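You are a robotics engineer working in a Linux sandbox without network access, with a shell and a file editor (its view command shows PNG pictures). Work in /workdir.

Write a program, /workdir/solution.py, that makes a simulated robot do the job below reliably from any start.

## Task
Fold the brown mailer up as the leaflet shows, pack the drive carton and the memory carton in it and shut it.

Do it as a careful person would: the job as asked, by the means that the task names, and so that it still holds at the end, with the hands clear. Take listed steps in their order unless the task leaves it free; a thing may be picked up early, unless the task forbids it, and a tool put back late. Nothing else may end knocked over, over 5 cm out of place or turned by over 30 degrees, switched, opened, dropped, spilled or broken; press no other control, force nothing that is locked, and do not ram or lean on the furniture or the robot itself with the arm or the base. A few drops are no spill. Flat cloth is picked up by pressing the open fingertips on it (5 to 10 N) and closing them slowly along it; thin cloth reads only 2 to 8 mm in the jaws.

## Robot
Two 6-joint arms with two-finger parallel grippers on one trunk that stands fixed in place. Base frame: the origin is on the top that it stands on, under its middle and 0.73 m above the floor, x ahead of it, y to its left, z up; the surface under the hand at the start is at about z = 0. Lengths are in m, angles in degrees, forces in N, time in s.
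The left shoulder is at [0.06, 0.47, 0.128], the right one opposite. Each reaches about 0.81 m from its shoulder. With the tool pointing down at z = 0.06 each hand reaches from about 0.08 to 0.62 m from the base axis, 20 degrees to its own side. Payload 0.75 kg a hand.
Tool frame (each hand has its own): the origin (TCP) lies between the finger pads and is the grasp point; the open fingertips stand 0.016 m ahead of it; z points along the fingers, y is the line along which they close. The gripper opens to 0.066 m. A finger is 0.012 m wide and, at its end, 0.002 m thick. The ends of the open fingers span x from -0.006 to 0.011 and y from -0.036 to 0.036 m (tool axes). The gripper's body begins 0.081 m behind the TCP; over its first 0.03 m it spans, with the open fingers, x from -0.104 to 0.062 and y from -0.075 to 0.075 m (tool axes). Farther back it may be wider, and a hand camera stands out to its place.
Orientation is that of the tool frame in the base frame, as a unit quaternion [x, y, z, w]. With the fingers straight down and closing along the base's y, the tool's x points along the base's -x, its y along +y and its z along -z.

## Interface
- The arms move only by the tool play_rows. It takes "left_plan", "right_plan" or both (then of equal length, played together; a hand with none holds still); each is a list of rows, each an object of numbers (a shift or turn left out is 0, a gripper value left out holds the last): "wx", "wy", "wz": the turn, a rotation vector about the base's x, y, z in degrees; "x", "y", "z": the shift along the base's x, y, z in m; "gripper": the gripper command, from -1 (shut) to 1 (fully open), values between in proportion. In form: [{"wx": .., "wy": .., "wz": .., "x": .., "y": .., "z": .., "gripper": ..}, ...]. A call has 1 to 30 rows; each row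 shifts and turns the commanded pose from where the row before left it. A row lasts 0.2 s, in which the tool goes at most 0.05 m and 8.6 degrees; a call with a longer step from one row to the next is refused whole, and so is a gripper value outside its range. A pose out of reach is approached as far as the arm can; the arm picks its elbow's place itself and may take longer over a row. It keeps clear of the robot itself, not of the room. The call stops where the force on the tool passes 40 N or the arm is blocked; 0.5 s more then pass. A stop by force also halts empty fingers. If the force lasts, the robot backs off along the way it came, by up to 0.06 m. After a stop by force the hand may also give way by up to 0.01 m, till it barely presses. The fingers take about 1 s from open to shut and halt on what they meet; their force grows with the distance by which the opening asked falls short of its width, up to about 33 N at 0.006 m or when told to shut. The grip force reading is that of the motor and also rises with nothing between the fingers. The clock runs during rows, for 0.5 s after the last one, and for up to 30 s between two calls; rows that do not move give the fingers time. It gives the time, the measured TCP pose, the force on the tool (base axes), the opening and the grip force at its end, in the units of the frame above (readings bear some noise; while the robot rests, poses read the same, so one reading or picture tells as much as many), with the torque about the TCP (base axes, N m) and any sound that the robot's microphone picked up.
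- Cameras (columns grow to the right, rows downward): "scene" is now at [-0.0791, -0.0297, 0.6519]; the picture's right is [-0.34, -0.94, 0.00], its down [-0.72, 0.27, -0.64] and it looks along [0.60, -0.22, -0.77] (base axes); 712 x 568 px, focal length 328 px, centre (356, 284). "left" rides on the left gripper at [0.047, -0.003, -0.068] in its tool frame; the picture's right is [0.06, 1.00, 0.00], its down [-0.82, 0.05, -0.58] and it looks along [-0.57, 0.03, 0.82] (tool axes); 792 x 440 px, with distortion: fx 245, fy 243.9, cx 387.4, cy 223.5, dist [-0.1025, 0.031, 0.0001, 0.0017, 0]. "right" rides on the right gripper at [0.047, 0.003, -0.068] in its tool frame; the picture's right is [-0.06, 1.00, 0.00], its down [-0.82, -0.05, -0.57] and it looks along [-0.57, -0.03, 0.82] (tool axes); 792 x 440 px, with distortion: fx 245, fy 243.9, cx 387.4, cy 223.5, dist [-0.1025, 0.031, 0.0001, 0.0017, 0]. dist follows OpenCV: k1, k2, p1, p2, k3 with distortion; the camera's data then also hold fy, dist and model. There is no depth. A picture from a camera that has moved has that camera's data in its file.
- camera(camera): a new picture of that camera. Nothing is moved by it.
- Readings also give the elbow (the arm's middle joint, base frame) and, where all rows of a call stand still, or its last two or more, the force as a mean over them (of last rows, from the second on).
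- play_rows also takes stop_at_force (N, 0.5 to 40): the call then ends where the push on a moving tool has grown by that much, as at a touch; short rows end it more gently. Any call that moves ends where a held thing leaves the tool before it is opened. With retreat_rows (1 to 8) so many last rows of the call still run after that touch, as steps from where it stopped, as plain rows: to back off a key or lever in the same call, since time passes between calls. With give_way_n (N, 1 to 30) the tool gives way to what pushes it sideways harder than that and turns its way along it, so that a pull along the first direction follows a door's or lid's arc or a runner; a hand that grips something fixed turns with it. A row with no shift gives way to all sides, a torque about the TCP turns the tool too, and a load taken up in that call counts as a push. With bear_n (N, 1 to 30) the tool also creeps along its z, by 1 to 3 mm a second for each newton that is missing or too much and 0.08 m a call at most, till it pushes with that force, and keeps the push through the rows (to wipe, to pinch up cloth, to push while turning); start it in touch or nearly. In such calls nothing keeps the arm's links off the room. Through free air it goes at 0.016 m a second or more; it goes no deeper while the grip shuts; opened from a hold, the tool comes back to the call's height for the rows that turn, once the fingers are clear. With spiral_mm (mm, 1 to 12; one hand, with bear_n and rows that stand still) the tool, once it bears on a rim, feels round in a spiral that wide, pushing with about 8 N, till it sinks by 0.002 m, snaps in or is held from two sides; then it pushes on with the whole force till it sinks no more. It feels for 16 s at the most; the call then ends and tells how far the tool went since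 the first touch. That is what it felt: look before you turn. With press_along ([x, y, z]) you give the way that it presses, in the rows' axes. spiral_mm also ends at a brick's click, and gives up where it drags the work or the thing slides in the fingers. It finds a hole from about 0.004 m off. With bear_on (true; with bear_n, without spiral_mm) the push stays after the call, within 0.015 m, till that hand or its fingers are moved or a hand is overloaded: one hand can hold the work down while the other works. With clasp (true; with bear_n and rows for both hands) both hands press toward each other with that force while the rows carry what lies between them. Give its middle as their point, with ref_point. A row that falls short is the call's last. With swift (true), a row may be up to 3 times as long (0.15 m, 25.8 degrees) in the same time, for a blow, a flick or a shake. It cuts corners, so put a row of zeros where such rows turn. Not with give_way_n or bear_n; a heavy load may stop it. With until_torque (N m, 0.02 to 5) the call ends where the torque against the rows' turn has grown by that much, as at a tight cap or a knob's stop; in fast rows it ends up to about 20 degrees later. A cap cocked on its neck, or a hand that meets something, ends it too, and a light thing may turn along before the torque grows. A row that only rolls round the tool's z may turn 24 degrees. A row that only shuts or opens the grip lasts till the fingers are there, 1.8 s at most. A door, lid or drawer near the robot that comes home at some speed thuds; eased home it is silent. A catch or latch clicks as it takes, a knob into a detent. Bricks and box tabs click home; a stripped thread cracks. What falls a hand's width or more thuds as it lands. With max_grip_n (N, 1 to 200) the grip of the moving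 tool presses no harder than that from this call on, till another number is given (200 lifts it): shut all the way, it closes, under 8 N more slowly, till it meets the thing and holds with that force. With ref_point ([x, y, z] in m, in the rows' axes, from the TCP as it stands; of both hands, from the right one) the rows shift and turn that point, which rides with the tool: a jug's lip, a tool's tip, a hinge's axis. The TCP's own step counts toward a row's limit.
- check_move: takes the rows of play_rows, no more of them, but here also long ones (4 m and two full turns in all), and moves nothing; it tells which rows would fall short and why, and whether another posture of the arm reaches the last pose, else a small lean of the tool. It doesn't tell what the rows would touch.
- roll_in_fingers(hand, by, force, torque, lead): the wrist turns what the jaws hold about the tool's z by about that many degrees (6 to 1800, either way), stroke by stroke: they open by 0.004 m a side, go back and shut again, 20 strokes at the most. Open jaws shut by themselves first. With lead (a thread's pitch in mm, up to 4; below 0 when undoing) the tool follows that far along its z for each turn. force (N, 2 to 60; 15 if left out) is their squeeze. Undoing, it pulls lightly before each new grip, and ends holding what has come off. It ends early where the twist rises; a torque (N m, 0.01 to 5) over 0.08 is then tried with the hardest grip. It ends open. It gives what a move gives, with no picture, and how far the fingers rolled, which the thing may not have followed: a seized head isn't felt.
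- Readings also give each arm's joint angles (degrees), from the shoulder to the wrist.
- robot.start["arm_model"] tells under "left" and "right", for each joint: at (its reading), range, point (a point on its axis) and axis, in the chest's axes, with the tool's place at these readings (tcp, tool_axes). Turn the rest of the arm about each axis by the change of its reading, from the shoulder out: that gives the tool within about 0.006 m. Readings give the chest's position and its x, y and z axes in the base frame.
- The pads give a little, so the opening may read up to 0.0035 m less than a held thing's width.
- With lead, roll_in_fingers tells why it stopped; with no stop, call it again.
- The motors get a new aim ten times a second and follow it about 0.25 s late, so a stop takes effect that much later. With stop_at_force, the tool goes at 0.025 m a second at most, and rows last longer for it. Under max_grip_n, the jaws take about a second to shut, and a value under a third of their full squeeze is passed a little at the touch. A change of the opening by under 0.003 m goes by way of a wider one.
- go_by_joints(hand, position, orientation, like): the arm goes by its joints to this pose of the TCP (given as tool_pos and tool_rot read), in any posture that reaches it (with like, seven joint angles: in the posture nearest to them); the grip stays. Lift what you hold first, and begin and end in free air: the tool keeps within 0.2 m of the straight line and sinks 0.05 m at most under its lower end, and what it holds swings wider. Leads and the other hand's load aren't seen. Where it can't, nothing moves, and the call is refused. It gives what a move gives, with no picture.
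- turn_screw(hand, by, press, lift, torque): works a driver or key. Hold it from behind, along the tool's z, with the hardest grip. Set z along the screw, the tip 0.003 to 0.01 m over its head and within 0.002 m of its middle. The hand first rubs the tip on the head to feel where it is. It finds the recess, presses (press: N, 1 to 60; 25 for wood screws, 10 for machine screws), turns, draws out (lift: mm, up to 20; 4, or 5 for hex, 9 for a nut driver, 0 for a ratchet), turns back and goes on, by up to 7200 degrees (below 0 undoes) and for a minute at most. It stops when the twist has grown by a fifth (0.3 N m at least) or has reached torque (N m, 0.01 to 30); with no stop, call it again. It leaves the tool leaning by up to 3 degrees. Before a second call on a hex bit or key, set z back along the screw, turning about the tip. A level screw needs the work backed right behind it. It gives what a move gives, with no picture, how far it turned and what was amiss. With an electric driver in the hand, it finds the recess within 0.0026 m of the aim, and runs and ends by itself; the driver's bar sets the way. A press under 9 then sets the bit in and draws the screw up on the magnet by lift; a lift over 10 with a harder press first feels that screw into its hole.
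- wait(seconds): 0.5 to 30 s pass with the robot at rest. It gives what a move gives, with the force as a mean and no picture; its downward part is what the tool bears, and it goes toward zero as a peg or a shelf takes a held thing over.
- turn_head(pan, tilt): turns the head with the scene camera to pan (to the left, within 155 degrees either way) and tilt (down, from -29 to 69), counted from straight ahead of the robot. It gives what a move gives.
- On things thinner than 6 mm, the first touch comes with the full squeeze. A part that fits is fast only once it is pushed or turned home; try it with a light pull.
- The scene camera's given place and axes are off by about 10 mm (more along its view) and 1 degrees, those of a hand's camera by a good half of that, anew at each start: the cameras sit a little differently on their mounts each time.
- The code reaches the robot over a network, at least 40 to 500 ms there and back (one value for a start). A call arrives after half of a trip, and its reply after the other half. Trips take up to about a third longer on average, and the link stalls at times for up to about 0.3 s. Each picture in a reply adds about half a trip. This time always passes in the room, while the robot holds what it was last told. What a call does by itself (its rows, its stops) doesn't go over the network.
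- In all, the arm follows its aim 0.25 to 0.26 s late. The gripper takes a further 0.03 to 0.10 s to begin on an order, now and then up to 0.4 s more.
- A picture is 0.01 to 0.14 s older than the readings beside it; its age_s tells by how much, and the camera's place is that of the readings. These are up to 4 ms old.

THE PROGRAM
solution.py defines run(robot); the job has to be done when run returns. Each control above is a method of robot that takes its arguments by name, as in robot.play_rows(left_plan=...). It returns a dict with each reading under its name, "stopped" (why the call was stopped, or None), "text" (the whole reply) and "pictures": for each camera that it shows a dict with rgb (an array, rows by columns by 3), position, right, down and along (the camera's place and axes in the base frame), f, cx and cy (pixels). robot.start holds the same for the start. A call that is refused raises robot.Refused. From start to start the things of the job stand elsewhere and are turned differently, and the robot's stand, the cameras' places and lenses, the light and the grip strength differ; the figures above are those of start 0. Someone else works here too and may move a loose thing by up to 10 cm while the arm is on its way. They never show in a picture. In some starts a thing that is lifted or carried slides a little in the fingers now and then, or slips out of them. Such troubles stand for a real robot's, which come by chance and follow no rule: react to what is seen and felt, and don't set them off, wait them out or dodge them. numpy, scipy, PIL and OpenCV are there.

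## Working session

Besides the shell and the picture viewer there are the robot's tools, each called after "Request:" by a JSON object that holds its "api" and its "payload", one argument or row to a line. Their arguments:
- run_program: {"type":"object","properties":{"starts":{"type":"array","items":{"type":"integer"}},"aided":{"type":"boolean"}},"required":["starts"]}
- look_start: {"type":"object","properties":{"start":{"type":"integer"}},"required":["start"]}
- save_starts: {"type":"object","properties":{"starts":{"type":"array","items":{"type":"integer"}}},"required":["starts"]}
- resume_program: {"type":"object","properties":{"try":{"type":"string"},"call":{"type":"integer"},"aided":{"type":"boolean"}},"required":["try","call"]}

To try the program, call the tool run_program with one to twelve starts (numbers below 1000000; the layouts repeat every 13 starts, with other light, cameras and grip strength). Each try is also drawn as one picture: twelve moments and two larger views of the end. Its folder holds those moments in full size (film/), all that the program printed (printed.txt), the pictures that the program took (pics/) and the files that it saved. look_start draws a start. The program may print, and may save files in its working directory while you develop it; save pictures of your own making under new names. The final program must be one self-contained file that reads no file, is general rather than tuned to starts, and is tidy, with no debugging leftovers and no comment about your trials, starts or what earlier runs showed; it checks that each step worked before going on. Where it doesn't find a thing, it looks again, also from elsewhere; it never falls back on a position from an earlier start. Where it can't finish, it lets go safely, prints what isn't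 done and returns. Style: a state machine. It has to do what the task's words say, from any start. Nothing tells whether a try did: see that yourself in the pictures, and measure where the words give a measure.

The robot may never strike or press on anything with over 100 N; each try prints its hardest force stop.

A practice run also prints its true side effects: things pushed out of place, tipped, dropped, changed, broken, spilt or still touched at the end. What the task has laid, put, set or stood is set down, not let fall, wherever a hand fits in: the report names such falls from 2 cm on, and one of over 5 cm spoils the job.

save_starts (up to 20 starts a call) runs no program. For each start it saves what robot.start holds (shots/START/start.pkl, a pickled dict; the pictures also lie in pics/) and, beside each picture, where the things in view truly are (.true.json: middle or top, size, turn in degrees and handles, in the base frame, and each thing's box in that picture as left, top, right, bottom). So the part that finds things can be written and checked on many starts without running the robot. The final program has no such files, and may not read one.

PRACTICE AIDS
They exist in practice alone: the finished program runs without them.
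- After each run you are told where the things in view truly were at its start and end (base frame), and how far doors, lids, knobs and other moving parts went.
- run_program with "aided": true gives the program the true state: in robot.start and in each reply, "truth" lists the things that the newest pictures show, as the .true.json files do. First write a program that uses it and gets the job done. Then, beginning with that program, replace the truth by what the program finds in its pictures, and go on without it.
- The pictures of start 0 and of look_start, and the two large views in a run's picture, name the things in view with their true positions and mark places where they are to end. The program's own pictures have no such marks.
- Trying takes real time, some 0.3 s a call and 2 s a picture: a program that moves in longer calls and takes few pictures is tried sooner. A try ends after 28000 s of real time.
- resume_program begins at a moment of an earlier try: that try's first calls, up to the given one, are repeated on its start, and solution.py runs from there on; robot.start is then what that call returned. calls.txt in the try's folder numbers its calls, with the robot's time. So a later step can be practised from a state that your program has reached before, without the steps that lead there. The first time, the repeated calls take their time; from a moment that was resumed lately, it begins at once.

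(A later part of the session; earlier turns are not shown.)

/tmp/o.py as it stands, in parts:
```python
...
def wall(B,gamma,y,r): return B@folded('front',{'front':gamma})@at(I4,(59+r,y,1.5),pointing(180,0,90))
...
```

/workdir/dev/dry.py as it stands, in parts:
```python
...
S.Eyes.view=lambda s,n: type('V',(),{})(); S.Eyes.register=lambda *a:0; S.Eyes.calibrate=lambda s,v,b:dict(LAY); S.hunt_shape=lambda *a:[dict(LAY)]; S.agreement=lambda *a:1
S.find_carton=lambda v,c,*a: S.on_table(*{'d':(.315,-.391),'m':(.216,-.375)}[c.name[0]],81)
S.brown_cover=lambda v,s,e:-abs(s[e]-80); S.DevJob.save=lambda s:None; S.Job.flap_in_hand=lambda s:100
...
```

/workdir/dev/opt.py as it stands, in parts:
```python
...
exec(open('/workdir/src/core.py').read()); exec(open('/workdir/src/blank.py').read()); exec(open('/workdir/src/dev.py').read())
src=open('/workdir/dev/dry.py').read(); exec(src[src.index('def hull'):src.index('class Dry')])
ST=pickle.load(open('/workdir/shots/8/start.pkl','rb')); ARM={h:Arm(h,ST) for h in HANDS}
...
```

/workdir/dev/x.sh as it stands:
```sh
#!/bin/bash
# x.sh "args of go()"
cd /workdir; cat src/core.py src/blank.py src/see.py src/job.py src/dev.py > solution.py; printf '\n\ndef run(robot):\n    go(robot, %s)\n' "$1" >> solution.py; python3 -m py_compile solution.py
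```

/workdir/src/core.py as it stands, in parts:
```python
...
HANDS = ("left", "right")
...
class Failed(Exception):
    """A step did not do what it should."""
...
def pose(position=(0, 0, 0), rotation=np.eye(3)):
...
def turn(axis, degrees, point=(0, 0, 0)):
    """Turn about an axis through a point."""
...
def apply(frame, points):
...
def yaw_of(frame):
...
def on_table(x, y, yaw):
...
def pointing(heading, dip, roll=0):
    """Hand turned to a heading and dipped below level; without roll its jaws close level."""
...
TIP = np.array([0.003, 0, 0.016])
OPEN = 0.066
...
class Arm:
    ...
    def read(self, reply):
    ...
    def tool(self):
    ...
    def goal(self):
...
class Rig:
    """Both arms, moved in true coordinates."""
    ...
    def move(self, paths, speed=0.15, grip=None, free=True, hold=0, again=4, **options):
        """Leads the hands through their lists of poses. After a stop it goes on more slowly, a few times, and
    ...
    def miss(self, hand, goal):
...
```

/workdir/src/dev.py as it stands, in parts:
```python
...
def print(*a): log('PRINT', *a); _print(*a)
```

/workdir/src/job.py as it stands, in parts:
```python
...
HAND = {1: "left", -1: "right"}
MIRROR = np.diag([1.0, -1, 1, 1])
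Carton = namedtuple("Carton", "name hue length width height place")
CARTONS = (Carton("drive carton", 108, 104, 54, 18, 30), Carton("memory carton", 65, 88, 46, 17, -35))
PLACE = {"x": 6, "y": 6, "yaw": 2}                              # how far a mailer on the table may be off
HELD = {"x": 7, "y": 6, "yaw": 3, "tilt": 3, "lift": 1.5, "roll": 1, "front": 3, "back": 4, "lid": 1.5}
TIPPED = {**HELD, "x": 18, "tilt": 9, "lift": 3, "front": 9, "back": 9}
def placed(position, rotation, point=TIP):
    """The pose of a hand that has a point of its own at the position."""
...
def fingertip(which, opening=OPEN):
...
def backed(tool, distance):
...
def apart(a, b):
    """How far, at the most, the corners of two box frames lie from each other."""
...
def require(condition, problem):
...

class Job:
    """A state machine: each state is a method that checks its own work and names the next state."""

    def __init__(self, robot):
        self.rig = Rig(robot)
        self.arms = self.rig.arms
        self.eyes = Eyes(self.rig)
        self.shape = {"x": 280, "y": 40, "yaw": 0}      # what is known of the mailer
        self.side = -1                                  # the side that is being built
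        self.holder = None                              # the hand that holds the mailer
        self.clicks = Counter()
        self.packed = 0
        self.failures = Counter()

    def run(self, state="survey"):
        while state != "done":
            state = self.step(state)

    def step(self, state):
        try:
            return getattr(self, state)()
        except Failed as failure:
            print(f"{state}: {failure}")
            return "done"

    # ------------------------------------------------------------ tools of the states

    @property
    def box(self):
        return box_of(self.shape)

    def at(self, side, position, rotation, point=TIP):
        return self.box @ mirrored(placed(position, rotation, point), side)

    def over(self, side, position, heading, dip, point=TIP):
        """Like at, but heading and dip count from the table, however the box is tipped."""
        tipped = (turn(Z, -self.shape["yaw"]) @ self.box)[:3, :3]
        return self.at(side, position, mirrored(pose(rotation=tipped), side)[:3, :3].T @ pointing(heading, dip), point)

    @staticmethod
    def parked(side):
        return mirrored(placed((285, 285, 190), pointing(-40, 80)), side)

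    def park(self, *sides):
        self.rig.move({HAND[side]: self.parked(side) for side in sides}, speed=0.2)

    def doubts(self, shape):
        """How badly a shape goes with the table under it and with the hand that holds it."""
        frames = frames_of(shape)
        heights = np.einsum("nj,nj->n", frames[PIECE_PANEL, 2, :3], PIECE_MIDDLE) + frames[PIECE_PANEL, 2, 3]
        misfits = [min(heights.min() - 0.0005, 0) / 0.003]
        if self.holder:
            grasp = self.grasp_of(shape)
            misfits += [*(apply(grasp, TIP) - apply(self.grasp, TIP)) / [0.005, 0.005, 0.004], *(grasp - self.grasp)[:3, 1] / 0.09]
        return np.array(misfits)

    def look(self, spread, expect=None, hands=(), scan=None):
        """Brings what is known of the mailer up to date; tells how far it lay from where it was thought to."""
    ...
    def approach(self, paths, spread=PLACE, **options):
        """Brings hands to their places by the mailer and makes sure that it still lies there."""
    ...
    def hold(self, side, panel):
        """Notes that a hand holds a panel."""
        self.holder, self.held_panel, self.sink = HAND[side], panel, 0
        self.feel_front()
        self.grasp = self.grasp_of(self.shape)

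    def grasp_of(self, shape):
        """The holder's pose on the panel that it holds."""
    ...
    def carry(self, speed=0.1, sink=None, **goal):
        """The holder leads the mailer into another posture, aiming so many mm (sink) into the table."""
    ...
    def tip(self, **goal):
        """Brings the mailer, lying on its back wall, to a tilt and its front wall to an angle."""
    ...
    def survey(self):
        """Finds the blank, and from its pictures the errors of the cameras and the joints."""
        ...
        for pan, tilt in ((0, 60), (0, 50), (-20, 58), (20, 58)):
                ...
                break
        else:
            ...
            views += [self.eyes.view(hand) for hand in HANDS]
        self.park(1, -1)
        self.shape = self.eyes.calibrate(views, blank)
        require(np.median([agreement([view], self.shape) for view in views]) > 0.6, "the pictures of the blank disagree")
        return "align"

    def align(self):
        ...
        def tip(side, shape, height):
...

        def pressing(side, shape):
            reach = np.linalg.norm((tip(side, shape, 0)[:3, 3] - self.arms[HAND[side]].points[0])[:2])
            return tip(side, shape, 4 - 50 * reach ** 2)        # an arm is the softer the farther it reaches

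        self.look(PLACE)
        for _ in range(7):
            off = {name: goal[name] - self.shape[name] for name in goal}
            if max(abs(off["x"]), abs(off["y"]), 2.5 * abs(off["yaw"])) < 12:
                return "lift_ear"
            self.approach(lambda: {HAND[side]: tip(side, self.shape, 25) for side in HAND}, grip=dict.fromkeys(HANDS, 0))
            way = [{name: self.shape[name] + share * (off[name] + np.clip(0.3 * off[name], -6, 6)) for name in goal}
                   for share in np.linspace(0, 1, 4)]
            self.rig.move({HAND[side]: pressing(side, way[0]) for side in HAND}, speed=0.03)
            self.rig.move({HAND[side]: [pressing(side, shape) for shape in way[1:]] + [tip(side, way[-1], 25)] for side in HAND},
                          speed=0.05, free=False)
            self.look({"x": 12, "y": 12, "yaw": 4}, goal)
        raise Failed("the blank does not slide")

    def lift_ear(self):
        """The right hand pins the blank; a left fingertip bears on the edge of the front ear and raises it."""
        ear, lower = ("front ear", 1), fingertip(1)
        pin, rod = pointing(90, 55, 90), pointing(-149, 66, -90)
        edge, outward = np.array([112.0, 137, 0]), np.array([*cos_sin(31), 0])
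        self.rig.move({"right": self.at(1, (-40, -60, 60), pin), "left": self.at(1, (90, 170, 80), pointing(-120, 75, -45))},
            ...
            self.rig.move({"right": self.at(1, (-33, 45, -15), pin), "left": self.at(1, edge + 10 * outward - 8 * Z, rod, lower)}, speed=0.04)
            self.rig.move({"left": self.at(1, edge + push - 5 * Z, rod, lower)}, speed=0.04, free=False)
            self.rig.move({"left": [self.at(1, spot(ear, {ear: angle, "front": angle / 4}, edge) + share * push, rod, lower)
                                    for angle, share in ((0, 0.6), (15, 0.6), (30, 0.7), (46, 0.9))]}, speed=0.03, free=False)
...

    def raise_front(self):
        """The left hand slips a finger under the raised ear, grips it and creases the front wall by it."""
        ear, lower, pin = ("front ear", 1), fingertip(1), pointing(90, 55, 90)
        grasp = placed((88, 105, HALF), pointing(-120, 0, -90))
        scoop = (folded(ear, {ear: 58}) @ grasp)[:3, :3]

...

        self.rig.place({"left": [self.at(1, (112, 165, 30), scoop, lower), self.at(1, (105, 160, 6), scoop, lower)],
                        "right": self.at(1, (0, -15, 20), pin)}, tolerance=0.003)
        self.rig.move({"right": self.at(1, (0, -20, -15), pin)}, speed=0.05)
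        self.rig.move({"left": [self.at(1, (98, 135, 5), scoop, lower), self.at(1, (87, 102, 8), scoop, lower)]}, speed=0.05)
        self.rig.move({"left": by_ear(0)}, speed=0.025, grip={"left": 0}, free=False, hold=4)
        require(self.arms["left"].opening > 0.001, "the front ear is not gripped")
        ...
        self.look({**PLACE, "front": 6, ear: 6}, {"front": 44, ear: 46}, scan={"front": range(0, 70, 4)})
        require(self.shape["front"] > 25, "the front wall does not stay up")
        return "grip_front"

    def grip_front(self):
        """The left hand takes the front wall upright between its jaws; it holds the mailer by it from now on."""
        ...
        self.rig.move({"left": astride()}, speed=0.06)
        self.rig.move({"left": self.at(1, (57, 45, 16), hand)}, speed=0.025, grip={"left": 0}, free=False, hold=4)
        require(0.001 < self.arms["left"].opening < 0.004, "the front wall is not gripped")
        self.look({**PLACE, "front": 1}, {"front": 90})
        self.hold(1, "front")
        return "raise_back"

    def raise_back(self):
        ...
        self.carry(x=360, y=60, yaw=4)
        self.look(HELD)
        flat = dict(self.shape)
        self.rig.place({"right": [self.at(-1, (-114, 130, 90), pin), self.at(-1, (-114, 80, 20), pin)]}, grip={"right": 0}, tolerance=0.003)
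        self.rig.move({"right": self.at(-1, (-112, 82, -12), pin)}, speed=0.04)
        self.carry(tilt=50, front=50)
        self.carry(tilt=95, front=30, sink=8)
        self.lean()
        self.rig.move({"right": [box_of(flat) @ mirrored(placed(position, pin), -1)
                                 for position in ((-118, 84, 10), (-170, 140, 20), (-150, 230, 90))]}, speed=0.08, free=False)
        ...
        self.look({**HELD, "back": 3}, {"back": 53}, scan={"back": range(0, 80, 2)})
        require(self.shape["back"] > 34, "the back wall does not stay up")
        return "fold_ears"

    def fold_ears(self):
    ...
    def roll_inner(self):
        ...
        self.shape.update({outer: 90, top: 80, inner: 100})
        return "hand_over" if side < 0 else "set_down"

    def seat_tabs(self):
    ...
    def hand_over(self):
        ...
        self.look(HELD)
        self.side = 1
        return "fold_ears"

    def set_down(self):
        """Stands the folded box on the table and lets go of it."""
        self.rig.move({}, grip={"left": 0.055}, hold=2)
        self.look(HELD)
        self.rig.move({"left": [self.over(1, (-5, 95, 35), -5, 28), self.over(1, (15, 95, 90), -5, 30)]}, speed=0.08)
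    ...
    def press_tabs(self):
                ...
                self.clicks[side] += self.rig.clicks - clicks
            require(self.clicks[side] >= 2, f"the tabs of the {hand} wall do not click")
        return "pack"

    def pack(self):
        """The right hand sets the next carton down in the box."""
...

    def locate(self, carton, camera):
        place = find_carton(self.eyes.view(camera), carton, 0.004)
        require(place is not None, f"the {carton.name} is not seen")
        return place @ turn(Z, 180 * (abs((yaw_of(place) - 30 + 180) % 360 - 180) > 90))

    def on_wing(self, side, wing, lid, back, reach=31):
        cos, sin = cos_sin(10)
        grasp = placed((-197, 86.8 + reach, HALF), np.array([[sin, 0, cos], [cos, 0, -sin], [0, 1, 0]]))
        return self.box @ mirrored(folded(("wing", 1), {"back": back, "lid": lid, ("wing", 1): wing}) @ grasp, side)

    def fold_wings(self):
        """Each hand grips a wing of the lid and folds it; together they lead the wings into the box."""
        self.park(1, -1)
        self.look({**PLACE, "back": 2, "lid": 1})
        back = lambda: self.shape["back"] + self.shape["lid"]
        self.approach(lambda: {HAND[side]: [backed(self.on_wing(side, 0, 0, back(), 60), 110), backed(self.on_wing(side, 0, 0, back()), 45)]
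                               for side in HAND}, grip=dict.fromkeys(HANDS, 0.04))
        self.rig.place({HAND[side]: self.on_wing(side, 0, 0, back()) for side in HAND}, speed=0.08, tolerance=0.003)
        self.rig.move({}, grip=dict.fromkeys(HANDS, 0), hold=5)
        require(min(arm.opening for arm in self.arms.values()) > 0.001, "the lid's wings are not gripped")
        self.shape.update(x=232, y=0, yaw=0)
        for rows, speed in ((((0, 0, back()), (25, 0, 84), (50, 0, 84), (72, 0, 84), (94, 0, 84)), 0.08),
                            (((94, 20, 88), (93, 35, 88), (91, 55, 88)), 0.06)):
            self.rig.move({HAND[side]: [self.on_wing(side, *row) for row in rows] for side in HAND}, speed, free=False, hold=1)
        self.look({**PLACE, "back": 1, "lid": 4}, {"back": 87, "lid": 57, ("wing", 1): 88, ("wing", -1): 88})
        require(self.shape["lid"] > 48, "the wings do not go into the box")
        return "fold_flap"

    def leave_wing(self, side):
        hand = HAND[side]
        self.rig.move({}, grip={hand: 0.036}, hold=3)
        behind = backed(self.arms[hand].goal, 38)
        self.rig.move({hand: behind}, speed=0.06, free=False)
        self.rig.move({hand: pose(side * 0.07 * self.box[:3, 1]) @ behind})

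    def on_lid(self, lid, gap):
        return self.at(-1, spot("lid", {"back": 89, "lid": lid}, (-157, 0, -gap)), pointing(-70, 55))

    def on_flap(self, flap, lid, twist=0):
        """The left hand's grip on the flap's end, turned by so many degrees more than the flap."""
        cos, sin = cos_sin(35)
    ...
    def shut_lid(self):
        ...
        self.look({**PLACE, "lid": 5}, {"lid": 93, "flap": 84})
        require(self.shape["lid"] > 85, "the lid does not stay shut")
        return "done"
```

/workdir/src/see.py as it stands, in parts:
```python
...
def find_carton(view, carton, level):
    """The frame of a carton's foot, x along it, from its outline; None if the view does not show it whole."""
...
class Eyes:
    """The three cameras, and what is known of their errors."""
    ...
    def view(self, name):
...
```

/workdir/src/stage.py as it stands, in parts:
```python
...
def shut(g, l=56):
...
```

```bash
cd /workdir; cp src/job.py dev/job_087.py; python3 - <<'E'
s=open('src/job.py').read()
def sub(old,new):
    global s
    assert s.count(old)==1,(s.count(old),old)
    s=s.replace(old,new)
def between(a,b): return s[s.index(a):s.index(b)]

sub(between('class Job:','    # ------------------------------------------------------------ tools'),'''class Job:
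    """A state machine: each state is a method that checks its own work and names the next state."""

    def __init__(self, robot):
        self.rig = Rig(robot)
        self.arms = self.rig.arms
        self.eyes = Eyes(self.rig)
        self.shape = {"x": 280, "y": 40, "yaw": 0}      # what is known of the mailer
        self.side = -1                                  # the side that is being built
        self.holder = None                              # the hand that holds the mailer
        self.load = None                                # where the carton in the right hand was picked up
        self.clicks = Counter()                         # of the tabs, by side
        self.failures = Counter()
        self.failed = None
        self.to_do = ["front wall", "back wall", "right wall", "left wall", *CARTONS, "lid"]

    def run(self, state="survey"):
        while state != "done":
            state = self.step(state)
        print("Not done: " + ", ".join(self.to_do) if self.to_do else "The mailer is folded, packed and shut.")

    def step(self, state):
        try:
            return getattr(self, state)()
        except (Failed, self.rig.robot.Refused) as failure:
            print(f"{state}: {failure}")
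            if state == "give_up":
                return "done"
            if state != "recover":
                self.failed = state
            self.failures[self.failed] += 1
            return "recover" if self.failures[self.failed] < 5 else "give_up"

    def done(self, part):
        if part in self.to_do:
            self.to_do.remove(part)

''')
sub('''Carton = namedtuple("Carton", "name hue length width height place")
CARTONS = (Carton("drive carton", 108, 104, 54, 18, 30), Carton("memory carton", 65, 88, 46, 17, -35))
''','''Carton = namedtuple("Carton", "hue length width height place")
CARTONS = {"drive carton": Carton(108, 104, 54, 18, 30), "memory carton": Carton(65, 88, 46, 17, -35)}
EAR = ("front ear", 1)                                          # the ear by which the blank is first gripped
DOWN = pointing(0, 90)
''')
sub('''    def doubts(self, shape):''','''    def withdraw(self, side):
        """A hand lets go of the mailer, backs off and parks."""
        hand = HAND[side]
        arm = self.arms[hand]
        if 0.001 < arm.opening < 0.036:
            self.rig.move({}, grip={hand: 0.036}, hold=3, max_grip_n=200)
        away = backed(arm.tool, 70 * (arm.tool[2, 3] < 0.18))
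        self.rig.move({hand: [away, pose(max(0.18 - away[2, 3], 0) * Z) @ away]}, speed=0.08, free=False)
        self.park(side)

    def doubts(self, shape):''')
sub('''        self.holder, self.held_panel, self.sink = HAND[side], panel, 0
''','''        self.holder, self.held_panel, self.sink = HAND[side], panel, 0
        arm = self.arms[self.holder]
        if self.rig.miss(self.holder, arm.goal) > 0.007:
            self.rig.move({self.holder: arm.tool}, speed=0.05, free=False)
''')
sub(between('        def pressing(side, shape):','    def lift_ear'),'''        def pressing(side, shape):
            reach = np.linalg.norm((tip(side, shape, 0)[:3, 3] - self.arms[HAND[side]].points[0])[:2])
            return tip(side, shape, card[side] - 100 * reach ** 3)      # an arm is the softer the farther it reaches

        card = dict.fromkeys(HAND, 4.5)
        self.look(PLACE)
        for _ in range(7):
            off = {name: goal[name] - self.shape[name] for name in goal}
            if max(abs(off["x"]), abs(off["y"]), 2.5 * abs(off["yaw"])) < 12:
                return "grip_front" if self.shape.get("front", 0) > 25 else "raise_front" if self.shape.get(EAR, 0) > 17 else "lift_ear"
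            self.approach(lambda: {HAND[side]: tip(side, self.shape, 25) for side in HAND}, grip=dict.fromkeys(HANDS, 0))
            way = [{name: self.shape[name] + share * (off[name] + np.clip(0.3 * off[name], -6, 6)) for name in goal}
                   for share in np.linspace(0, 1, 4)]
            self.rig.move({HAND[side]: pressing(side, way[0]) for side in HAND}, speed=0.03)
            card = {side: apply(self.arms[hand].tool, TIP)[2] * 1000 for side, hand in HAND.items()}
            self.rig.move({HAND[side]: [pressing(side, shape) for shape in way[1:]] + [tip(side, way[-1], 25)] for side in HAND},
                          speed=0.05, free=False)
            self.look({"x": 12, "y": 12, "yaw": 4}, goal)
        raise Failed("the blank does not slide")

''')
blk=between('    def lift_ear','    def grip_front'); new=blk
new=new.replace('''        ear, lower = ("front ear", 1), fingertip(1)
        pin, rod = pointing(90, 55, 90), pointing(-149, 66, -90)
''','''        lower, pin, rod = fingertip(1), pointing(90, 55, 90), pointing(-149, 66, -90)
''').replace('''        ear, lower, pin = ("front ear", 1), fingertip(1), pointing(90, 55, 90)
''','''        lower, pin = fingertip(1), pointing(90, 55, 90)
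''')
import re
new=re.sub(r'(?<=[(\[{ ])ear(?=[,:\]])',lambda m:'EAR',new).replace('raised EAR,','raised ear,')
new=new.replace('''            self.rig.move({"left": self.at(1, edge + push - 5 * Z, rod, lower)}, speed=0.04, free=False)
''','''            self.ground = apply(self.arms["left"].tool, lower)[2] * 1000
            self.rig.move({"left": self.at(1, edge + push + (self.ground - 5.5) * Z, rod, lower)}, speed=0.04, free=False)
''')
new=new.replace('''self.at(1, (105, 160, 6), scoop, lower)''','''self.at(1, (105, 160, self.ground + 6), scoop, lower)''')
new=new.replace('''        self.rig.move({"left": [self.at(1, (98, 135, 5), scoop, lower), self.at(1, (87, 102, 8), scoop, lower)]}, speed=0.05)
''','''        self.rig.move({"left": [self.at(1, (x, y, self.ground + z), scoop, lower) for x, y, z in ((98, 135, 5), (87, 102, 8))]}, speed=0.05)
''')
new=new.replace('''        self.rig.place({"left": [self.at(1, (112, 165, 30), scoop, lower), self.at(1, (105, 160, self.ground + 6), scoop, lower)],
                        "right": self.at(1, (0, -15, 20), pin)}, tolerance=0.003)
''','''        self.approach(lambda: {"left": self.at(1, (112, 165, 30), scoop, lower), "right": self.at(1, (0, -15, 30), pin)},
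                      grip={"left": OPEN, "right": 0}, tolerance=0.006)
        self.rig.place({"left": self.at(1, (105, 160, self.ground + 6), scoop, lower), "right": self.at(1, (0, -15, 20), pin)}, tolerance=0.003)
''')
new=new.replace('''"the front wall does not stay up")
''','''"the front wall does not stay up")
        self.done("front wall")
''')
sub(blk,new)
sub('''        self.load = None ''','''        self.ground = 0                                 # the height at which the left fingertip feels the table
        self.load = None ''')
sub('''        self.rig.move({"left": self.at(1, (57, 45, 16), hand)}, speed=0.025, grip={"left": 0}, free=False, hold=4)
''','''        self.rig.move({"left": self.at(1, (57, 45, 16), hand)}, speed=0.025, grip={"left": 0.012}, free=False, hold=2)
        self.rig.move({}, grip={"left": 0}, hold=3)
''')
sub('''        self.hold(1, "front")
        return "raise_back"
''','''        self.hold(1, "front")
        return "raise_back"
''')
sub('''"the back wall does not stay up")
''','''"the back wall does not stay up")
        self.done("back wall")
''')
sub('''        self.side = 1
        return "fold_ears"
''','''        self.done("right wall")
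        self.side = 1
        return "fold_ears"

    def take_wall(self):
        """The right hand takes the finished right wall from above, and brings the box back to the middle."""
        grip = lambda: self.at(-1, (-10, 94.5, 14), pointing(0, 120))
        self.approach(lambda: {"right": [backed(grip(), 150), backed(grip(), 80)]}, grip={"right": 0.045})
        self.rig.place({"right": grip()}, speed=0.06, tolerance=0.003)
        self.rig.move({}, grip={"right": 0}, hold=5)
        require(0.006 < self.arms["right"].opening < 0.012, "the right wall is not gripped")
        self.look(HELD)
        self.hold(-1, "floor")
        if "left wall" not in self.to_do:
            return "set_down"
        self.carry(tilt=0, sink=2, x=309, y=0, yaw=0)
        self.look(HELD)
        return "fold_ears"
''')
sub('''        return "hand_over" if side < 0 else "set_down"
''','''        return "hand_over" if side < 0 else "leave_wall"
''')
sub('''    def set_down(self):
        """Stands the folded box on the table and lets go of it."""
        self.rig.move({}, grip={"left": 0.055}, hold=2)
''','''    def leave_wall(self):
        """The left hand backs off the finished left wall."""
        self.rig.move({}, grip={"left": 0.055}, hold=2)
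''')
sub('''        self.look(HELD)
        self.carry(tilt=0, sink=3, x=255, y=0, yaw=0)
''','''        self.look(HELD)
        self.done("left wall")
        return "set_down"

    def set_down(self):
        """Stands the folded box on the table and lets go of it."""
        self.carry(tilt=0, sink=3, x=255, y=0, yaw=0)
''')
sub('''f"the tabs of the {hand} wall do not click")
        return "pack"
''','''f"the tabs of the {hand} wall do not click")
        return "fetch"
''')
sub(between('    def pack(self):','    def on_wing'),'''    def locate(self, carton, camera):
        place = find_carton(self.eyes.view(camera), carton, 0.004)
        return None if place is None else place @ turn(Z, 180 * (abs((yaw_of(place) - 30 + 180) % 360 - 180) > 90))

    def search(self, name):
        """Looks for a carton from the head, then from the right hand at one lookout after another."""
        place = self.locate(CARTONS[name], "scene")
        for position, heading in (((260, -330, 190), 0), ((290, -20, 170), 0), ((230, -200, 200), 80), ((400, -330, 170), 30)):
            if place is None:
                self.rig.move({"right": placed(position, pointing(heading, 100))}, hold=1)
                place = self.locate(CARTONS[name], "right")
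        require(place is not None, f"the {name} is not found")
        return place

    def in_box(self, carton, place):
        """Whether a carton's place lies within the walls of the box."""
        corners = np.array([(x, y, 0) for x in (-0.5, 0.5) for y in (-0.5, 0.5)]) * [carton.length, carton.width, 0] / 1000
        return place is not None and (np.abs(apply(np.linalg.inv(self.box) @ place, corners))[:, :2] < [0.066, 0.095]).all()

    def fetch(self):
        """The right hand picks the next carton up."""
        self.park(1, -1)
        self.look({**PLACE, "back": 2})
        if apart(self.box, on_table(0.255, 0, 0)) > 45:
            return "take_wall"
        name = self.to_do[0]
        if name not in CARTONS:
            return "fold_wings"
        carton, place = CARTONS[name], self.search(name)
        for height in (130, 60, 60, 60):
            self.rig.place({"right": place @ placed((5, 0, height), DOWN)}, grip={"right": OPEN}, tolerance=0.003)
            before, place = place, self.locate(carton, "right")
            require(place is not None, f"the {name} has been moved")
            if self.in_box(carton, place):
                self.done(name)
                self.withdraw(-1)
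                return "fetch"
            if height < 100 and apart(before, place) < 12:
                break
        self.rig.place({"right": place @ placed((15, 0, 30), DOWN)})
        require(apart(place, self.locate(carton, "right") if False else place) < 12, f"the {name} has been moved")
        self.rig.move({"right": place @ placed((15, 0, 6), DOWN)}, speed=0.06)
        self.rig.move({}, grip={"right": 0}, hold=5)
        self.load = place
        require(self.is_loaded(), f"the {name} is not gripped")
        self.rig.move({"right": place @ placed((15, 0, 120), DOWN)})
        return "stow"

    def is_loaded(self):
        return self.load is not None and abs(self.arms["right"].opening * 1000 + 2 - CARTONS[self.to_do[0]].width) < 4

    def stow(self):
        """The right hand sets the carton down in the box, and sees that it lies there."""
        name = self.to_do[0]
        carton = CARTONS[name]
        inside = lambda x, z: self.at(1, (x, carton.place, z), DOWN)
        self.rig.move({"right": self.at(1, (40, -150, 125), pointing(25, 90))})
        require(self.is_loaded(), f"the {name} has slipped out")
        self.approach(lambda: {"right": [inside(30, 100), inside(15, 82)]}, tolerance=0.0015)
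        require(self.is_loaded(), f"the {name} has slipped out")
        self.rig.move({"right": inside(15, 40)}, speed=0.05)
        self.rig.place({"right": inside(13, 12)}, speed=0.05)
        self.rig.move({}, grip={"right": carton.width / 1000 + 0.006}, hold=4)
        self.load = None
        self.rig.move({"right": [inside(15, 50), inside(30, 110)]}, speed=0.08, hold=1)
        self.look(PLACE)
        packed = self.in_box(carton, self.locate(carton, "right"))
        self.rig.move({"right": self.at(-1, (40, 170, 150), pointing(-30, 80))})
        require(packed, f"the {name} does not lie in the box")
        self.done(name)
        return "fetch"

    def put_back(self):
        """Sets the carton in the right hand down where it was picked up."""
        self.rig.move({"right": pose(0.08 * Z) @ self.arms["right"].tool}, speed=0.08)
        self.rig.move({"right": self.load @ placed((15, 0, 120), DOWN)})
        self.rig.place({"right": self.load @ placed((15, 0, 8), DOWN)}, speed=0.06, tolerance=0.003)
        self.rig.move({}, grip={"right": OPEN}, hold=4)
        self.load = None

'''.replace('''        require(apart(place, self.locate(carton, "right") if False else place) < 12, f"the {name} has been moved")
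''',''))
sub('''        self.park(1, -1)
        self.look({**PLACE, "back": 2, "lid": 1})
        back = lambda''','''        self.look({**PLACE, "back": 2, "lid": 1})
        back = lambda''')
sub('''        require(self.shape["lid"] > 85, "the lid does not stay shut")
        return "done"
''','''        require(self.shape["lid"] > 85, "the lid does not stay shut")
        self.done("lid")
        return "done"

    def clear_hands(self):
        """Takes away the hands that do not hold the mailer."""
        if self.holder and self.arms[self.holder].opening < 0.001:
            self.holder = None
        if self.is_loaded():
            self.put_back()
        self.load = None
        for side, hand in HAND.items():
            if hand != self.holder:
                self.withdraw(side)

    def recover(self):
        """Clears the hands, looks afresh, and picks the state to go on from."""
        self.clear_hands()
        if self.failed == "survey":
            return "survey"
        if self.holder:
            self.look(TIPPED)
            if self.failed in ("raise_side", "roll_inner"):
                return "raise_side"
            if self.failed in ("hand_over", "leave_wall", "set_down"):
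                return self.failed
            self.carry(tilt=0, front=90, sink=0, x=299, y=60 * (self.side < 0), yaw=0)
            self.look({**HELD, "back": 6})
            return "fold_ears" if self.shape.get("back", 0) > 30 else "raise_back"
        if "right wall" in self.to_do:
            self.look({**PLACE, "front": 6, EAR: 6}, {"tilt": 0, "lift": 0, "roll": 0}, scan={"front": range(0, 70, 4), EAR: range(0, 60, 4)})
            return "align"
        self.look({**PLACE, "lid": 5})
        return "take_wall" if "left wall" in self.to_do else "press_tabs"

    def give_up(self):
        """Sets down what the hands hold, and takes them away."""
        self.clear_hands()
        if self.holder:
            self.carry(tilt=0, sink=0, x=280)
            self.holder = None
            self.clear_hands()
        return "done"
''')
open('src/job.py','w').write(s)
d=open('dev/dry.py').read()
d=d.replace("[c.name[0]],81)","['dm'[c.hue<100]],81); S.Job.in_box=lambda s,c,p: s.state=='stow'; S.Job.is_loaded=lambda s: s.load is not None").replace("'pack',","'fetch','stow',")
open('dev/dry.py','w').write(d)
E
dev/x.sh ""; GAP=.015 python3 dev/dry.py; sed -n '/def lift_ear/,/def grip_front/p' src/job.py
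```

```text
The mailer is folded, packed and shut.
1 WARN survey+2 right elbow 497
3 WARN survey+16 left elbow 501 right elbow 501
9 WARN survey+18 left elbow 501 right elbow 501
32 WARN grip_front+5 l.cam/l.fe
33 WARN grip_front+6 l.cam/l.fe
34 WARN grip_front+7 l.cam/l.fe
37 WARN raise_back+7 right body low 10
62 WARN roll_inner+6 right pitch 12
66 WARN roll_inner+15 gap 14 L.d405/R.rail row 4/6
67 WARN roll_inner+17 gap 12 L.d405/R.rail row 0/5
68 WARN roll_inner+18 gap 14 L.d405/R.rail row 7/8
69 WARN seat_tabs+3 gap 14 L.d405/R.rail row 0/5
70 WARN seat_tabs+4 gap 14 L.d405/R.rail row 0/5
71 WARN seat_tabs+6 gap 3 L.d405/R.wrist row 7/11
72 WARN seat_tabs+8 gap 3 L.d405/R.wrist row 0/8
77 WARN hand_over+7 left elbow 523
80 WARN push_ear+14 l.cam/l.w l.rail/l.w
91 WARN roll_inner+6 left pitch 14
101 WARN seat_tabs+6 gap 10 L.rail/R.rail row 7/10
105 WARN leave_wall+5 left elbow 502
137 WARN fetch+11 right elbow 527
138 WARN fetch+11 right elbow 523
139 WARN fetch+20 right elbow 502
142 WARN fetch+25 right elbow 524
143 WARN stow+5 right elbow 516
151 WARN fold_wings+4 left elbow 504 right elbow 503
154 WARN fold_wings+12 gap 9 L.d405/R.d405 row 4/23
155 WARN fold_wings+12 gap 14 L.rail/R.rail row 5/17
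157 WARN leave_wing+4 left limit [  43.   52.   51.   46.  123. -129.]
167 WARN fold_flap+14 right elbow 497
174 WARN shut_lid+7 r.rail/Lid
PRINT The mailer is folded, packed and shut.

    def lift_ear(self):
        """The right hand pins the blank; a left fingertip bears on the edge of the front ear and raises it."""
        lower, pin, rod = fingertip(1), pointing(90, 55, 90), pointing(-149, 66, -90)
        edge, outward = np.array([112.0, 137, 0]), np.array([*cos_sin(31), 0])
        self.rig.move({"right": self.at(1, (-40, -60, 60), pin), "left": self.at(1, (90, 170, 80), pointing(-120, 75, -45))},
                      grip={"left": OPEN, "right": 0})
        self.rig.move({"right": self.at(1, (-35, 40, 30), pin), "left": self.at(1, edge + 12 * outward + 50 * Z, rod, lower)})
        for _ in range(5):
            self.approach(lambda: {"right": self.at(1, (-33, 50, 20), pin), "left": self.at(1, edge + 10 * outward + 12 * Z, rod, lower)})
            radial = (apply(self.box, edge / 1000) - self.arms["left"].points[0]) * [1, 1, 0] @ self.box[:3, :3]
            radial /= np.linalg.norm(radial)
            push = -24 * (outward - 0.6 * (outward @ radial) * radial)
            self.rig.move({"right": self.at(1, (-33, 45, -15), pin), "left": self.at(1, edge + 10 * outward - 8 * Z, rod, lower)}, speed=0.04)
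            self.ground = apply(self.arms["left"].tool, lower)[2] * 1000
            self.rig.move({"left": self.at(1, edge + push + (self.ground - 5.5) * Z, rod, lower)}, speed=0.04, free=False)
            self.rig.move({"left": [self.at(1, spot(EAR, {EAR: angle, "front": angle / 4}, edge) + share * push, rod, lower)
                                    for angle, share in ((0, 0.6), (15, 0.6), (30, 0.7), (46, 0.9))]}, speed=0.03, free=False)
            self.rig.move({"left": self.at(1, edge + 20 * outward + 35 * Z, rod, lower), "right": self.at(1, (-33, 45, 20), pin)},
                          speed=0.06, free=False)
            self.look({**PLACE, "front": 1}, {EAR: 28}, hands=["left"], scan={EAR: range(0, 50, 3)})
            if self.shape[EAR] > 17:
                return "raise_front"
        raise Failed("the front ear does not come off the table")

    def raise_front(self):
        """The left hand slips a finger under the raised ear, grips it and creases the front wall by it."""
        lower, pin = fingertip(1), pointing(90, 55, 90)
        grasp = placed((88, 105, HALF), pointing(-120, 0, -90))
        scoop = (folded(EAR, {EAR: 58}) @ grasp)[:3, :3]

        def by_ear(front):
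            return self.box @ folded(EAR, {EAR: min(80, 58 + 0.4 * front), "front": front}) @ grasp

        self.approach(lambda: {"left": self.at(1, (112, 165, 30), scoop, lower), "right": self.at(1, (0, -15, 30), pin)},
                      grip={"left": OPEN, "right": 0}, tolerance=0.006)
        self.rig.place({"left": self.at(1, (105, 160, self.ground + 6), scoop, lower), "right": self.at(1, (0, -15, 20), pin)}, tolerance=0.003)
        self.rig.move({"right": self.at(1, (0, -20, -15), pin)}, speed=0.05)
        self.rig.move({"left": [self.at(1, (x, y, self.ground + z), scoop, lower) for x, y, z in ((98, 135, 5), (87, 102, 8))]}, speed=0.05)
        self.rig.move({"left": by_ear(0)}, speed=0.025, grip={"left": 0}, free=False, hold=4)
        require(self.arms["left"].opening > 0.001, "the front ear is not gripped")
        self.rig.move({"left": [by_ear(front) for front in (15, 30, 45, 60, 72, 85)]}, speed=0.06, free=False, hold=3)
        self.rig.move({"left": by_ear(55)}, speed=0.06, free=False)
        self.rig.move({}, grip={"left": 0.03}, hold=3)
        self.rig.move({"left": backed(by_ear(55), 70)}, speed=0.08, free=False)
        self.rig.move({"right": self.at(1, (0, -25, 40), pin)}, speed=0.06, free=False)
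        self.rig.move({"right": self.at(1, (-40, -190, 130), pointing(40, 70)), "left": self.at(1, (80, 130, 120), pointing(-90, 85))})
        self.look({**PLACE, "front": 6, EAR: 6}, {"front": 44, EAR: 46}, scan={"front": range(0, 70, 4)})
        require(self.shape["front"] > 25, "the front wall does not stay up")
        self.done("front wall")
        return "grip_front"

    def grip_front(self):
```

Request:
{"api": "run_program", "payload": {
  "starts": [13,14,15,17,18,20,22,24,25,29],
  "aided": true
}}

```text
start 13: the program ran to its end; ended at 663 s after 327 calls; force stops 0; side effects: none; picture: runs/088_start13/film.png
truly, at the start (base frame, m): brown mailer middle [0.326, 0.081, 0.002], turned 98.0 degrees; drive carton middle [0.239, -0.296, 0.013], turned -128.0 degrees; brown mailer inside top [0.322, 0.081, 0.003], turned 98.0 degrees; memory carton middle [0.318, -0.357, 0.013], turned -128.0 degrees; brown mailer front wall middle [0.415, 0.095, 0.002], turned to 0.0 degrees (shut 90.0, open 0.0); brown mailer left outer wall middle [0.344, -0.047, 0.002], turned to -0.0 degrees (shut 90.0, open 0.0); brown mailer left front ear middle [0.431, -0.025, 0.002], turned to -0.0 degrees (shut 90.0, open 0.0); brown mailer back wall middle [0.236, 0.068, 0.002], turned to -0.0 degrees (shut 90.0, open 0.0); brown mailer left wall top middle [0.35, -0.082, 0.002], turned to 0.0 degrees (shut 90.0, open 0.0); brown mailer left back ear middle [0.255, -0.051, 0.002], turned to 0.0 degrees (shut 90.0, open 0.0); brown mailer left inner wall middle [0.355, -0.116, 0.002], turned to 0.0 degrees (shut 90.0, open 0.0); brown mailer right outer wall middle [0.307, 0.21, 0.002], turned to -0.0 degrees (shut 90.0, open 0.0); brown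 mailer right front ear middle [0.396, 0.214, 0.002], turned to -0.0 degrees (shut 90.0, open 0.0); brown mailer right back ear middle [0.22, 0.188, 0.002], turned to 0.0 degrees (shut 90.0, open 0.0); brown mailer lid middle [0.148, 0.055, 0.002], turned to -0.0 degrees (shut 90.0, open 0.0); brown mailer right wall top middle [0.302, 0.245, 0.002], turned to 0.0 degrees (shut 90.0, open 0.0)
truly, at the end (base frame, m): brown mailer middle [0.235, 0.013, 0.002], turned 78.0 degrees; drive carton middle [0.246, 0.038, 0.012], turned 168.0 degrees; memory carton middle [0.232, -0.024, 0.012], turned 167.0 degrees; order tray middle [0.278, -0.326, 0.006], turned -128.0 degrees; brown mailer right wall top middle [0.255, 0.106, 0.065], turned to 78.9 degrees (shut 90.0, open 0.0); brown mailer right lid wing middle [0.251, 0.099, 0.048], turned to 88.8 degrees (shut 90.0, open 0.0); brown mailer right outer wall middle [0.256, 0.109, 0.033], turned to 89.6 degrees (shut 90.0, open 0.0); brown mailer right back ear middle [0.221, 0.113, 0.033], turned to 89.5 degrees (shut 90.0, open 0.0); brown mailer left wall top middle [0.215, -0.08, 0.065], turned to 79.4 degrees (shut 90.0, open 0.0); brown mailer right inner wall middle [0.254, 0.102, 0.035], turned to 100.3 degrees (shut 90.0, open 0.0); brown mailer right front ear middle [0.291, 0.098, 0.035], turned to 89.8 degrees (shut 90.0, open 0.0); brown mailer left front ear middle [0.25, -0.088, 0.035], turned to 89.8 degrees (shut 90.0, open 0.0); brown mailer left outer wall middle [0.214, -0.083, 0.033], turned to 89.6 degrees (shut 90.0, open 0.0); brown mailer left lid wing middle [0.214, -0.072, 0.048], turned to 88.8 degrees (shut 90.0, open 0.0); brown mailer left inner wall middle [0.216, -0.076, 0.035], turned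 to 99.9 degrees (shut 90.0, open 0.0); brown mailer left back ear middle [0.181, -0.073, 0.033], turned to 89.5 degrees (shut 90.0, open 0.0)
truly, parts that move: brown mailer front wall turns from 90 (shut) to 0 (open) degrees: 0 at the start, 0 to 85.1 on the way, 83.2 at the end; brown mailer left outer wall turns from 90 (shut) to 0 (open) degrees: -0 at the start, -0.4 to 90.5 on the way, 89.6 at the end; brown mailer left front ear turns from 90 (shut) to 0 (open) degrees: -0 at the start, -23.8 to 164 on the way, 89.8 at the end; brown mailer back wall turns from 90 (shut) to 0 (open) degrees: -0 at the start, -0.1 to 129.7 on the way, 86 at the end; brown mailer left wall top turns from 90 (shut) to 0 (open) degrees: 0 at the start, 0 to 87 on the way, 79.4 at the end; brown mailer left back ear turns from 90 (shut) to 0 (open) degrees: 0 at the start, -1.2 to 145 on the way, 89.5 at the end; brown mailer left inner wall turns from 90 (shut) to 0 (open) degrees: 0 at the start, 0 to 112 on the way, 99.9 at the end; brown mailer right outer wall turns from 90 (shut) to 0 (open) degrees: -0 at the start, -7.3 to 90.5 on the way, 89.6 at the end
stow: the drive carton does not lie in the box
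The mailer is folded, packed and shut.

start 14: the program ran to its end; ended at 835 s after 409 calls; force stops 17, the hardest at 48 N; side effects: none; picture: runs/088_start14/film.png
truly, at the start (base frame, m): brown mailer middle [0.221, 0.018, 0.002], turned 58.0 degrees; drive carton middle [0.23, -0.295, 0.013], turned -134.0 degrees; brown mailer inside top [0.218, 0.02, 0.003], turned 58.0 degrees; memory carton middle [0.302, -0.365, 0.013], turned -134.0 degrees; order tray middle [0.266, -0.33, 0.006], turned -134.0 degrees; brown mailer right inner wall middle [0.327, 0.187, 0.002], turned to 0.0 degrees (shut 90.0, open 0.0); brown mailer right wall top middle [0.309, 0.158, 0.002], turned to 0.0 degrees (shut 90.0, open 0.0); brown mailer left front ear middle [0.232, -0.132, 0.002], turned to -0.0 degrees (shut 90.0, open 0.0); brown mailer right back ear middle [0.21, 0.168, 0.002], turned to 0.0 degrees (shut 90.0, open 0.0); brown mailer right outer wall middle [0.29, 0.128, 0.002], turned to -0.0 degrees (shut 90.0, open 0.0); brown mailer left inner wall middle [0.115, -0.15, 0.002], turned to 0.0 degrees (shut 90.0, open 0.0); brown mailer right lid wing middle [0.127, 0.208, 0.002], turned to 0.0 degrees (shut 90.0, open 0.0); brown mailer left wall top middle [0.133, -0.121, 0.002], turned to 0.0 degrees (shut 90.0, open 0.0); brown mailer left outer wall middle [0.152, -0.092, 0.002], turned to -0.0 degrees (shut 90.0, open 0.0); brown mailer right front ear middle [0.361, 0.074, 0.002], turned to -0.0 degrees (shut 90.0, open 0.0)
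truly, at the end (base frame, m): brown mailer middle [0.188, 0.057, 0.002], turned 77.0 degrees; memory carton middle [0.187, 0.016, 0.012], turned 166.0 degrees; brown mailer right wall top middle [0.209, 0.15, 0.065], turned to 79.0 degrees (shut 90.0, open 0.0); order tray middle [0.27, -0.333, 0.006], turned -136.0 degrees; brown mailer right front ear middle [0.244, 0.142, 0.035], turned to 89.8 degrees (shut 90.0, open 0.0); brown mailer right lid wing middle [0.201, 0.144, 0.047], turned to 88.9 degrees (shut 90.0, open 0.0); brown mailer right outer wall middle [0.209, 0.153, 0.033], turned to 89.6 degrees (shut 90.0, open 0.0); brown mailer right inner wall middle [0.208, 0.146, 0.035], turned to 100.2 degrees (shut 90.0, open 0.0); brown mailer right back ear middle [0.173, 0.157, 0.035], turned to 89.8 degrees (shut 90.0, open 0.0); brown mailer lid middle [0.179, 0.059, 0.071], turned to 90.3 degrees (shut 90.0, open 0.0); brown mailer tuck flap middle [0.239, 0.045, 0.05], turned to 85.3 degrees (shut 90.0, open 0.0); brown mailer front wall middle [0.249, 0.043, 0.033], turned to 83.2 degrees (shut 90.0, open 0.0); brown mailer left front ear middle [0.203, -0.044, 0.035], turned to 89.8 degrees (shut 90.0, open 0.0); brown mailer left wall top middle [0.167, -0.036, 0.065], turned to 79.9 degrees (shut 90.0, open 0.0); brown mailer back wall middle [0.127, 0.07, 0.033], turned to 83.1 degrees (shut 90.0, open 0.0); brown mailer left outer wall middle [0.166, -0.039, 0.033], turned to 89.6 degrees (shut 90.0, open 0.0)
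truly, parts that move: brown mailer right inner wall turns from 90 (shut) to 0 (open) degrees: 0 at the start, -0.1 to 109.2 on the way, 100.2 at the end; brown mailer right wall top turns from 90 (shut) to 0 (open) degrees: 0 at the start, 0 to 89.1 on the way, 79 at the end; brown mailer left front ear turns from 90 (shut) to 0 (open) degrees: -0 at the start, -5.5 to 165.1 on the way, 89.8 at the end; brown mailer right back ear turns from 90 (shut) to 0 (open) degrees: 0 at the start, 0 to 151.5 on the way, 89.8 at the end; brown mailer right outer wall turns from 90 (shut) to 0 (open) degrees: -0 at the start, -3.5 to 90.4 on the way, 89.6 at the end; brown mailer left inner wall turns from 90 (shut) to 0 (open) degrees: 0 at the start, 0 to 110.9 on the way, 99.3 at the end; brown mailer right lid wing turns from 90 (shut) to 0 (open) degrees: 0 at the start, -1.9 to 93.7 on the way, 88.9 at the end; brown mailer left wall top turns from 90 (shut) to 0 (open) degrees: 0 at the start, 0 to 98.3 on the way, 79.9 at the end
grip_front: the front wall is not gripped
grip_front: the front wall is not gripped
shut_lid: the lid does not stay shut
take_wall: a hand does not get where it should: stopped in row 8 (right hand): the force on the tool passed its limit at 40 N
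take_wall: a hand does not get where it should: stopped in row 8 (right hand): the force on the tool passed its limit at 43 N
take_wall: a hand does not get where it should: stopped in row 8 (right hand): the force on the tool passed its limit at 44 N
take_wall: a hand does not get where it should: stopped in row 8 (right hand): the force on the tool passed its limit at 47 N
take_wall: a hand does not get where it should: stopped in row 8 (right hand): the force on the tool passed its limit at 45 N
Not done: lid

start 15: the program ran to its end; ended at 336 s after 166 calls; force stops 1, the hardest at 40 N; side effects: none; picture: runs/088_start15/film.png
truly, at the start (base frame, m): brown mailer middle [0.324, 0.054, 0.002], turned 74.0 degrees; drive carton middle [0.316, -0.419, 0.013], turned 103.0 degrees; brown mailer inside top [0.32, 0.056, 0.003], turned 74.0 degrees; memory carton middle [0.218, -0.441, 0.013], turned 103.0 degrees; order tray middle [0.267, -0.43, 0.006], turned 103.0 degrees; brown mailer right inner wall middle [0.378, 0.246, 0.002], turned to 0.0 degrees (shut 90.0, open 0.0); brown mailer right wall top middle [0.369, 0.213, 0.002], turned to 0.0 degrees (shut 90.0, open 0.0); brown mailer right outer wall middle [0.359, 0.18, 0.002], turned to -0.0 degrees (shut 90.0, open 0.0); brown mailer right back ear middle [0.271, 0.195, 0.002], turned to 0.0 degrees (shut 90.0, open 0.0); brown mailer left inner wall middle [0.269, -0.137, 0.002], turned to 0.0 degrees (shut 90.0, open 0.0); brown mailer right front ear middle [0.443, 0.147, 0.002], turned to -0.0 degrees (shut 90.0, open 0.0); brown mailer left wall top middle [0.279, -0.104, 0.002], turned to 0.0 degrees (shut 90.0, open 0.0); brown mailer right lid wing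 middle [0.181, 0.21, 0.002], turned to 0.0 degrees (shut 90.0, open 0.0); brown mailer left front ear middle [0.376, -0.086, 0.002], turned to -0.0 degrees (shut 90.0, open 0.0)
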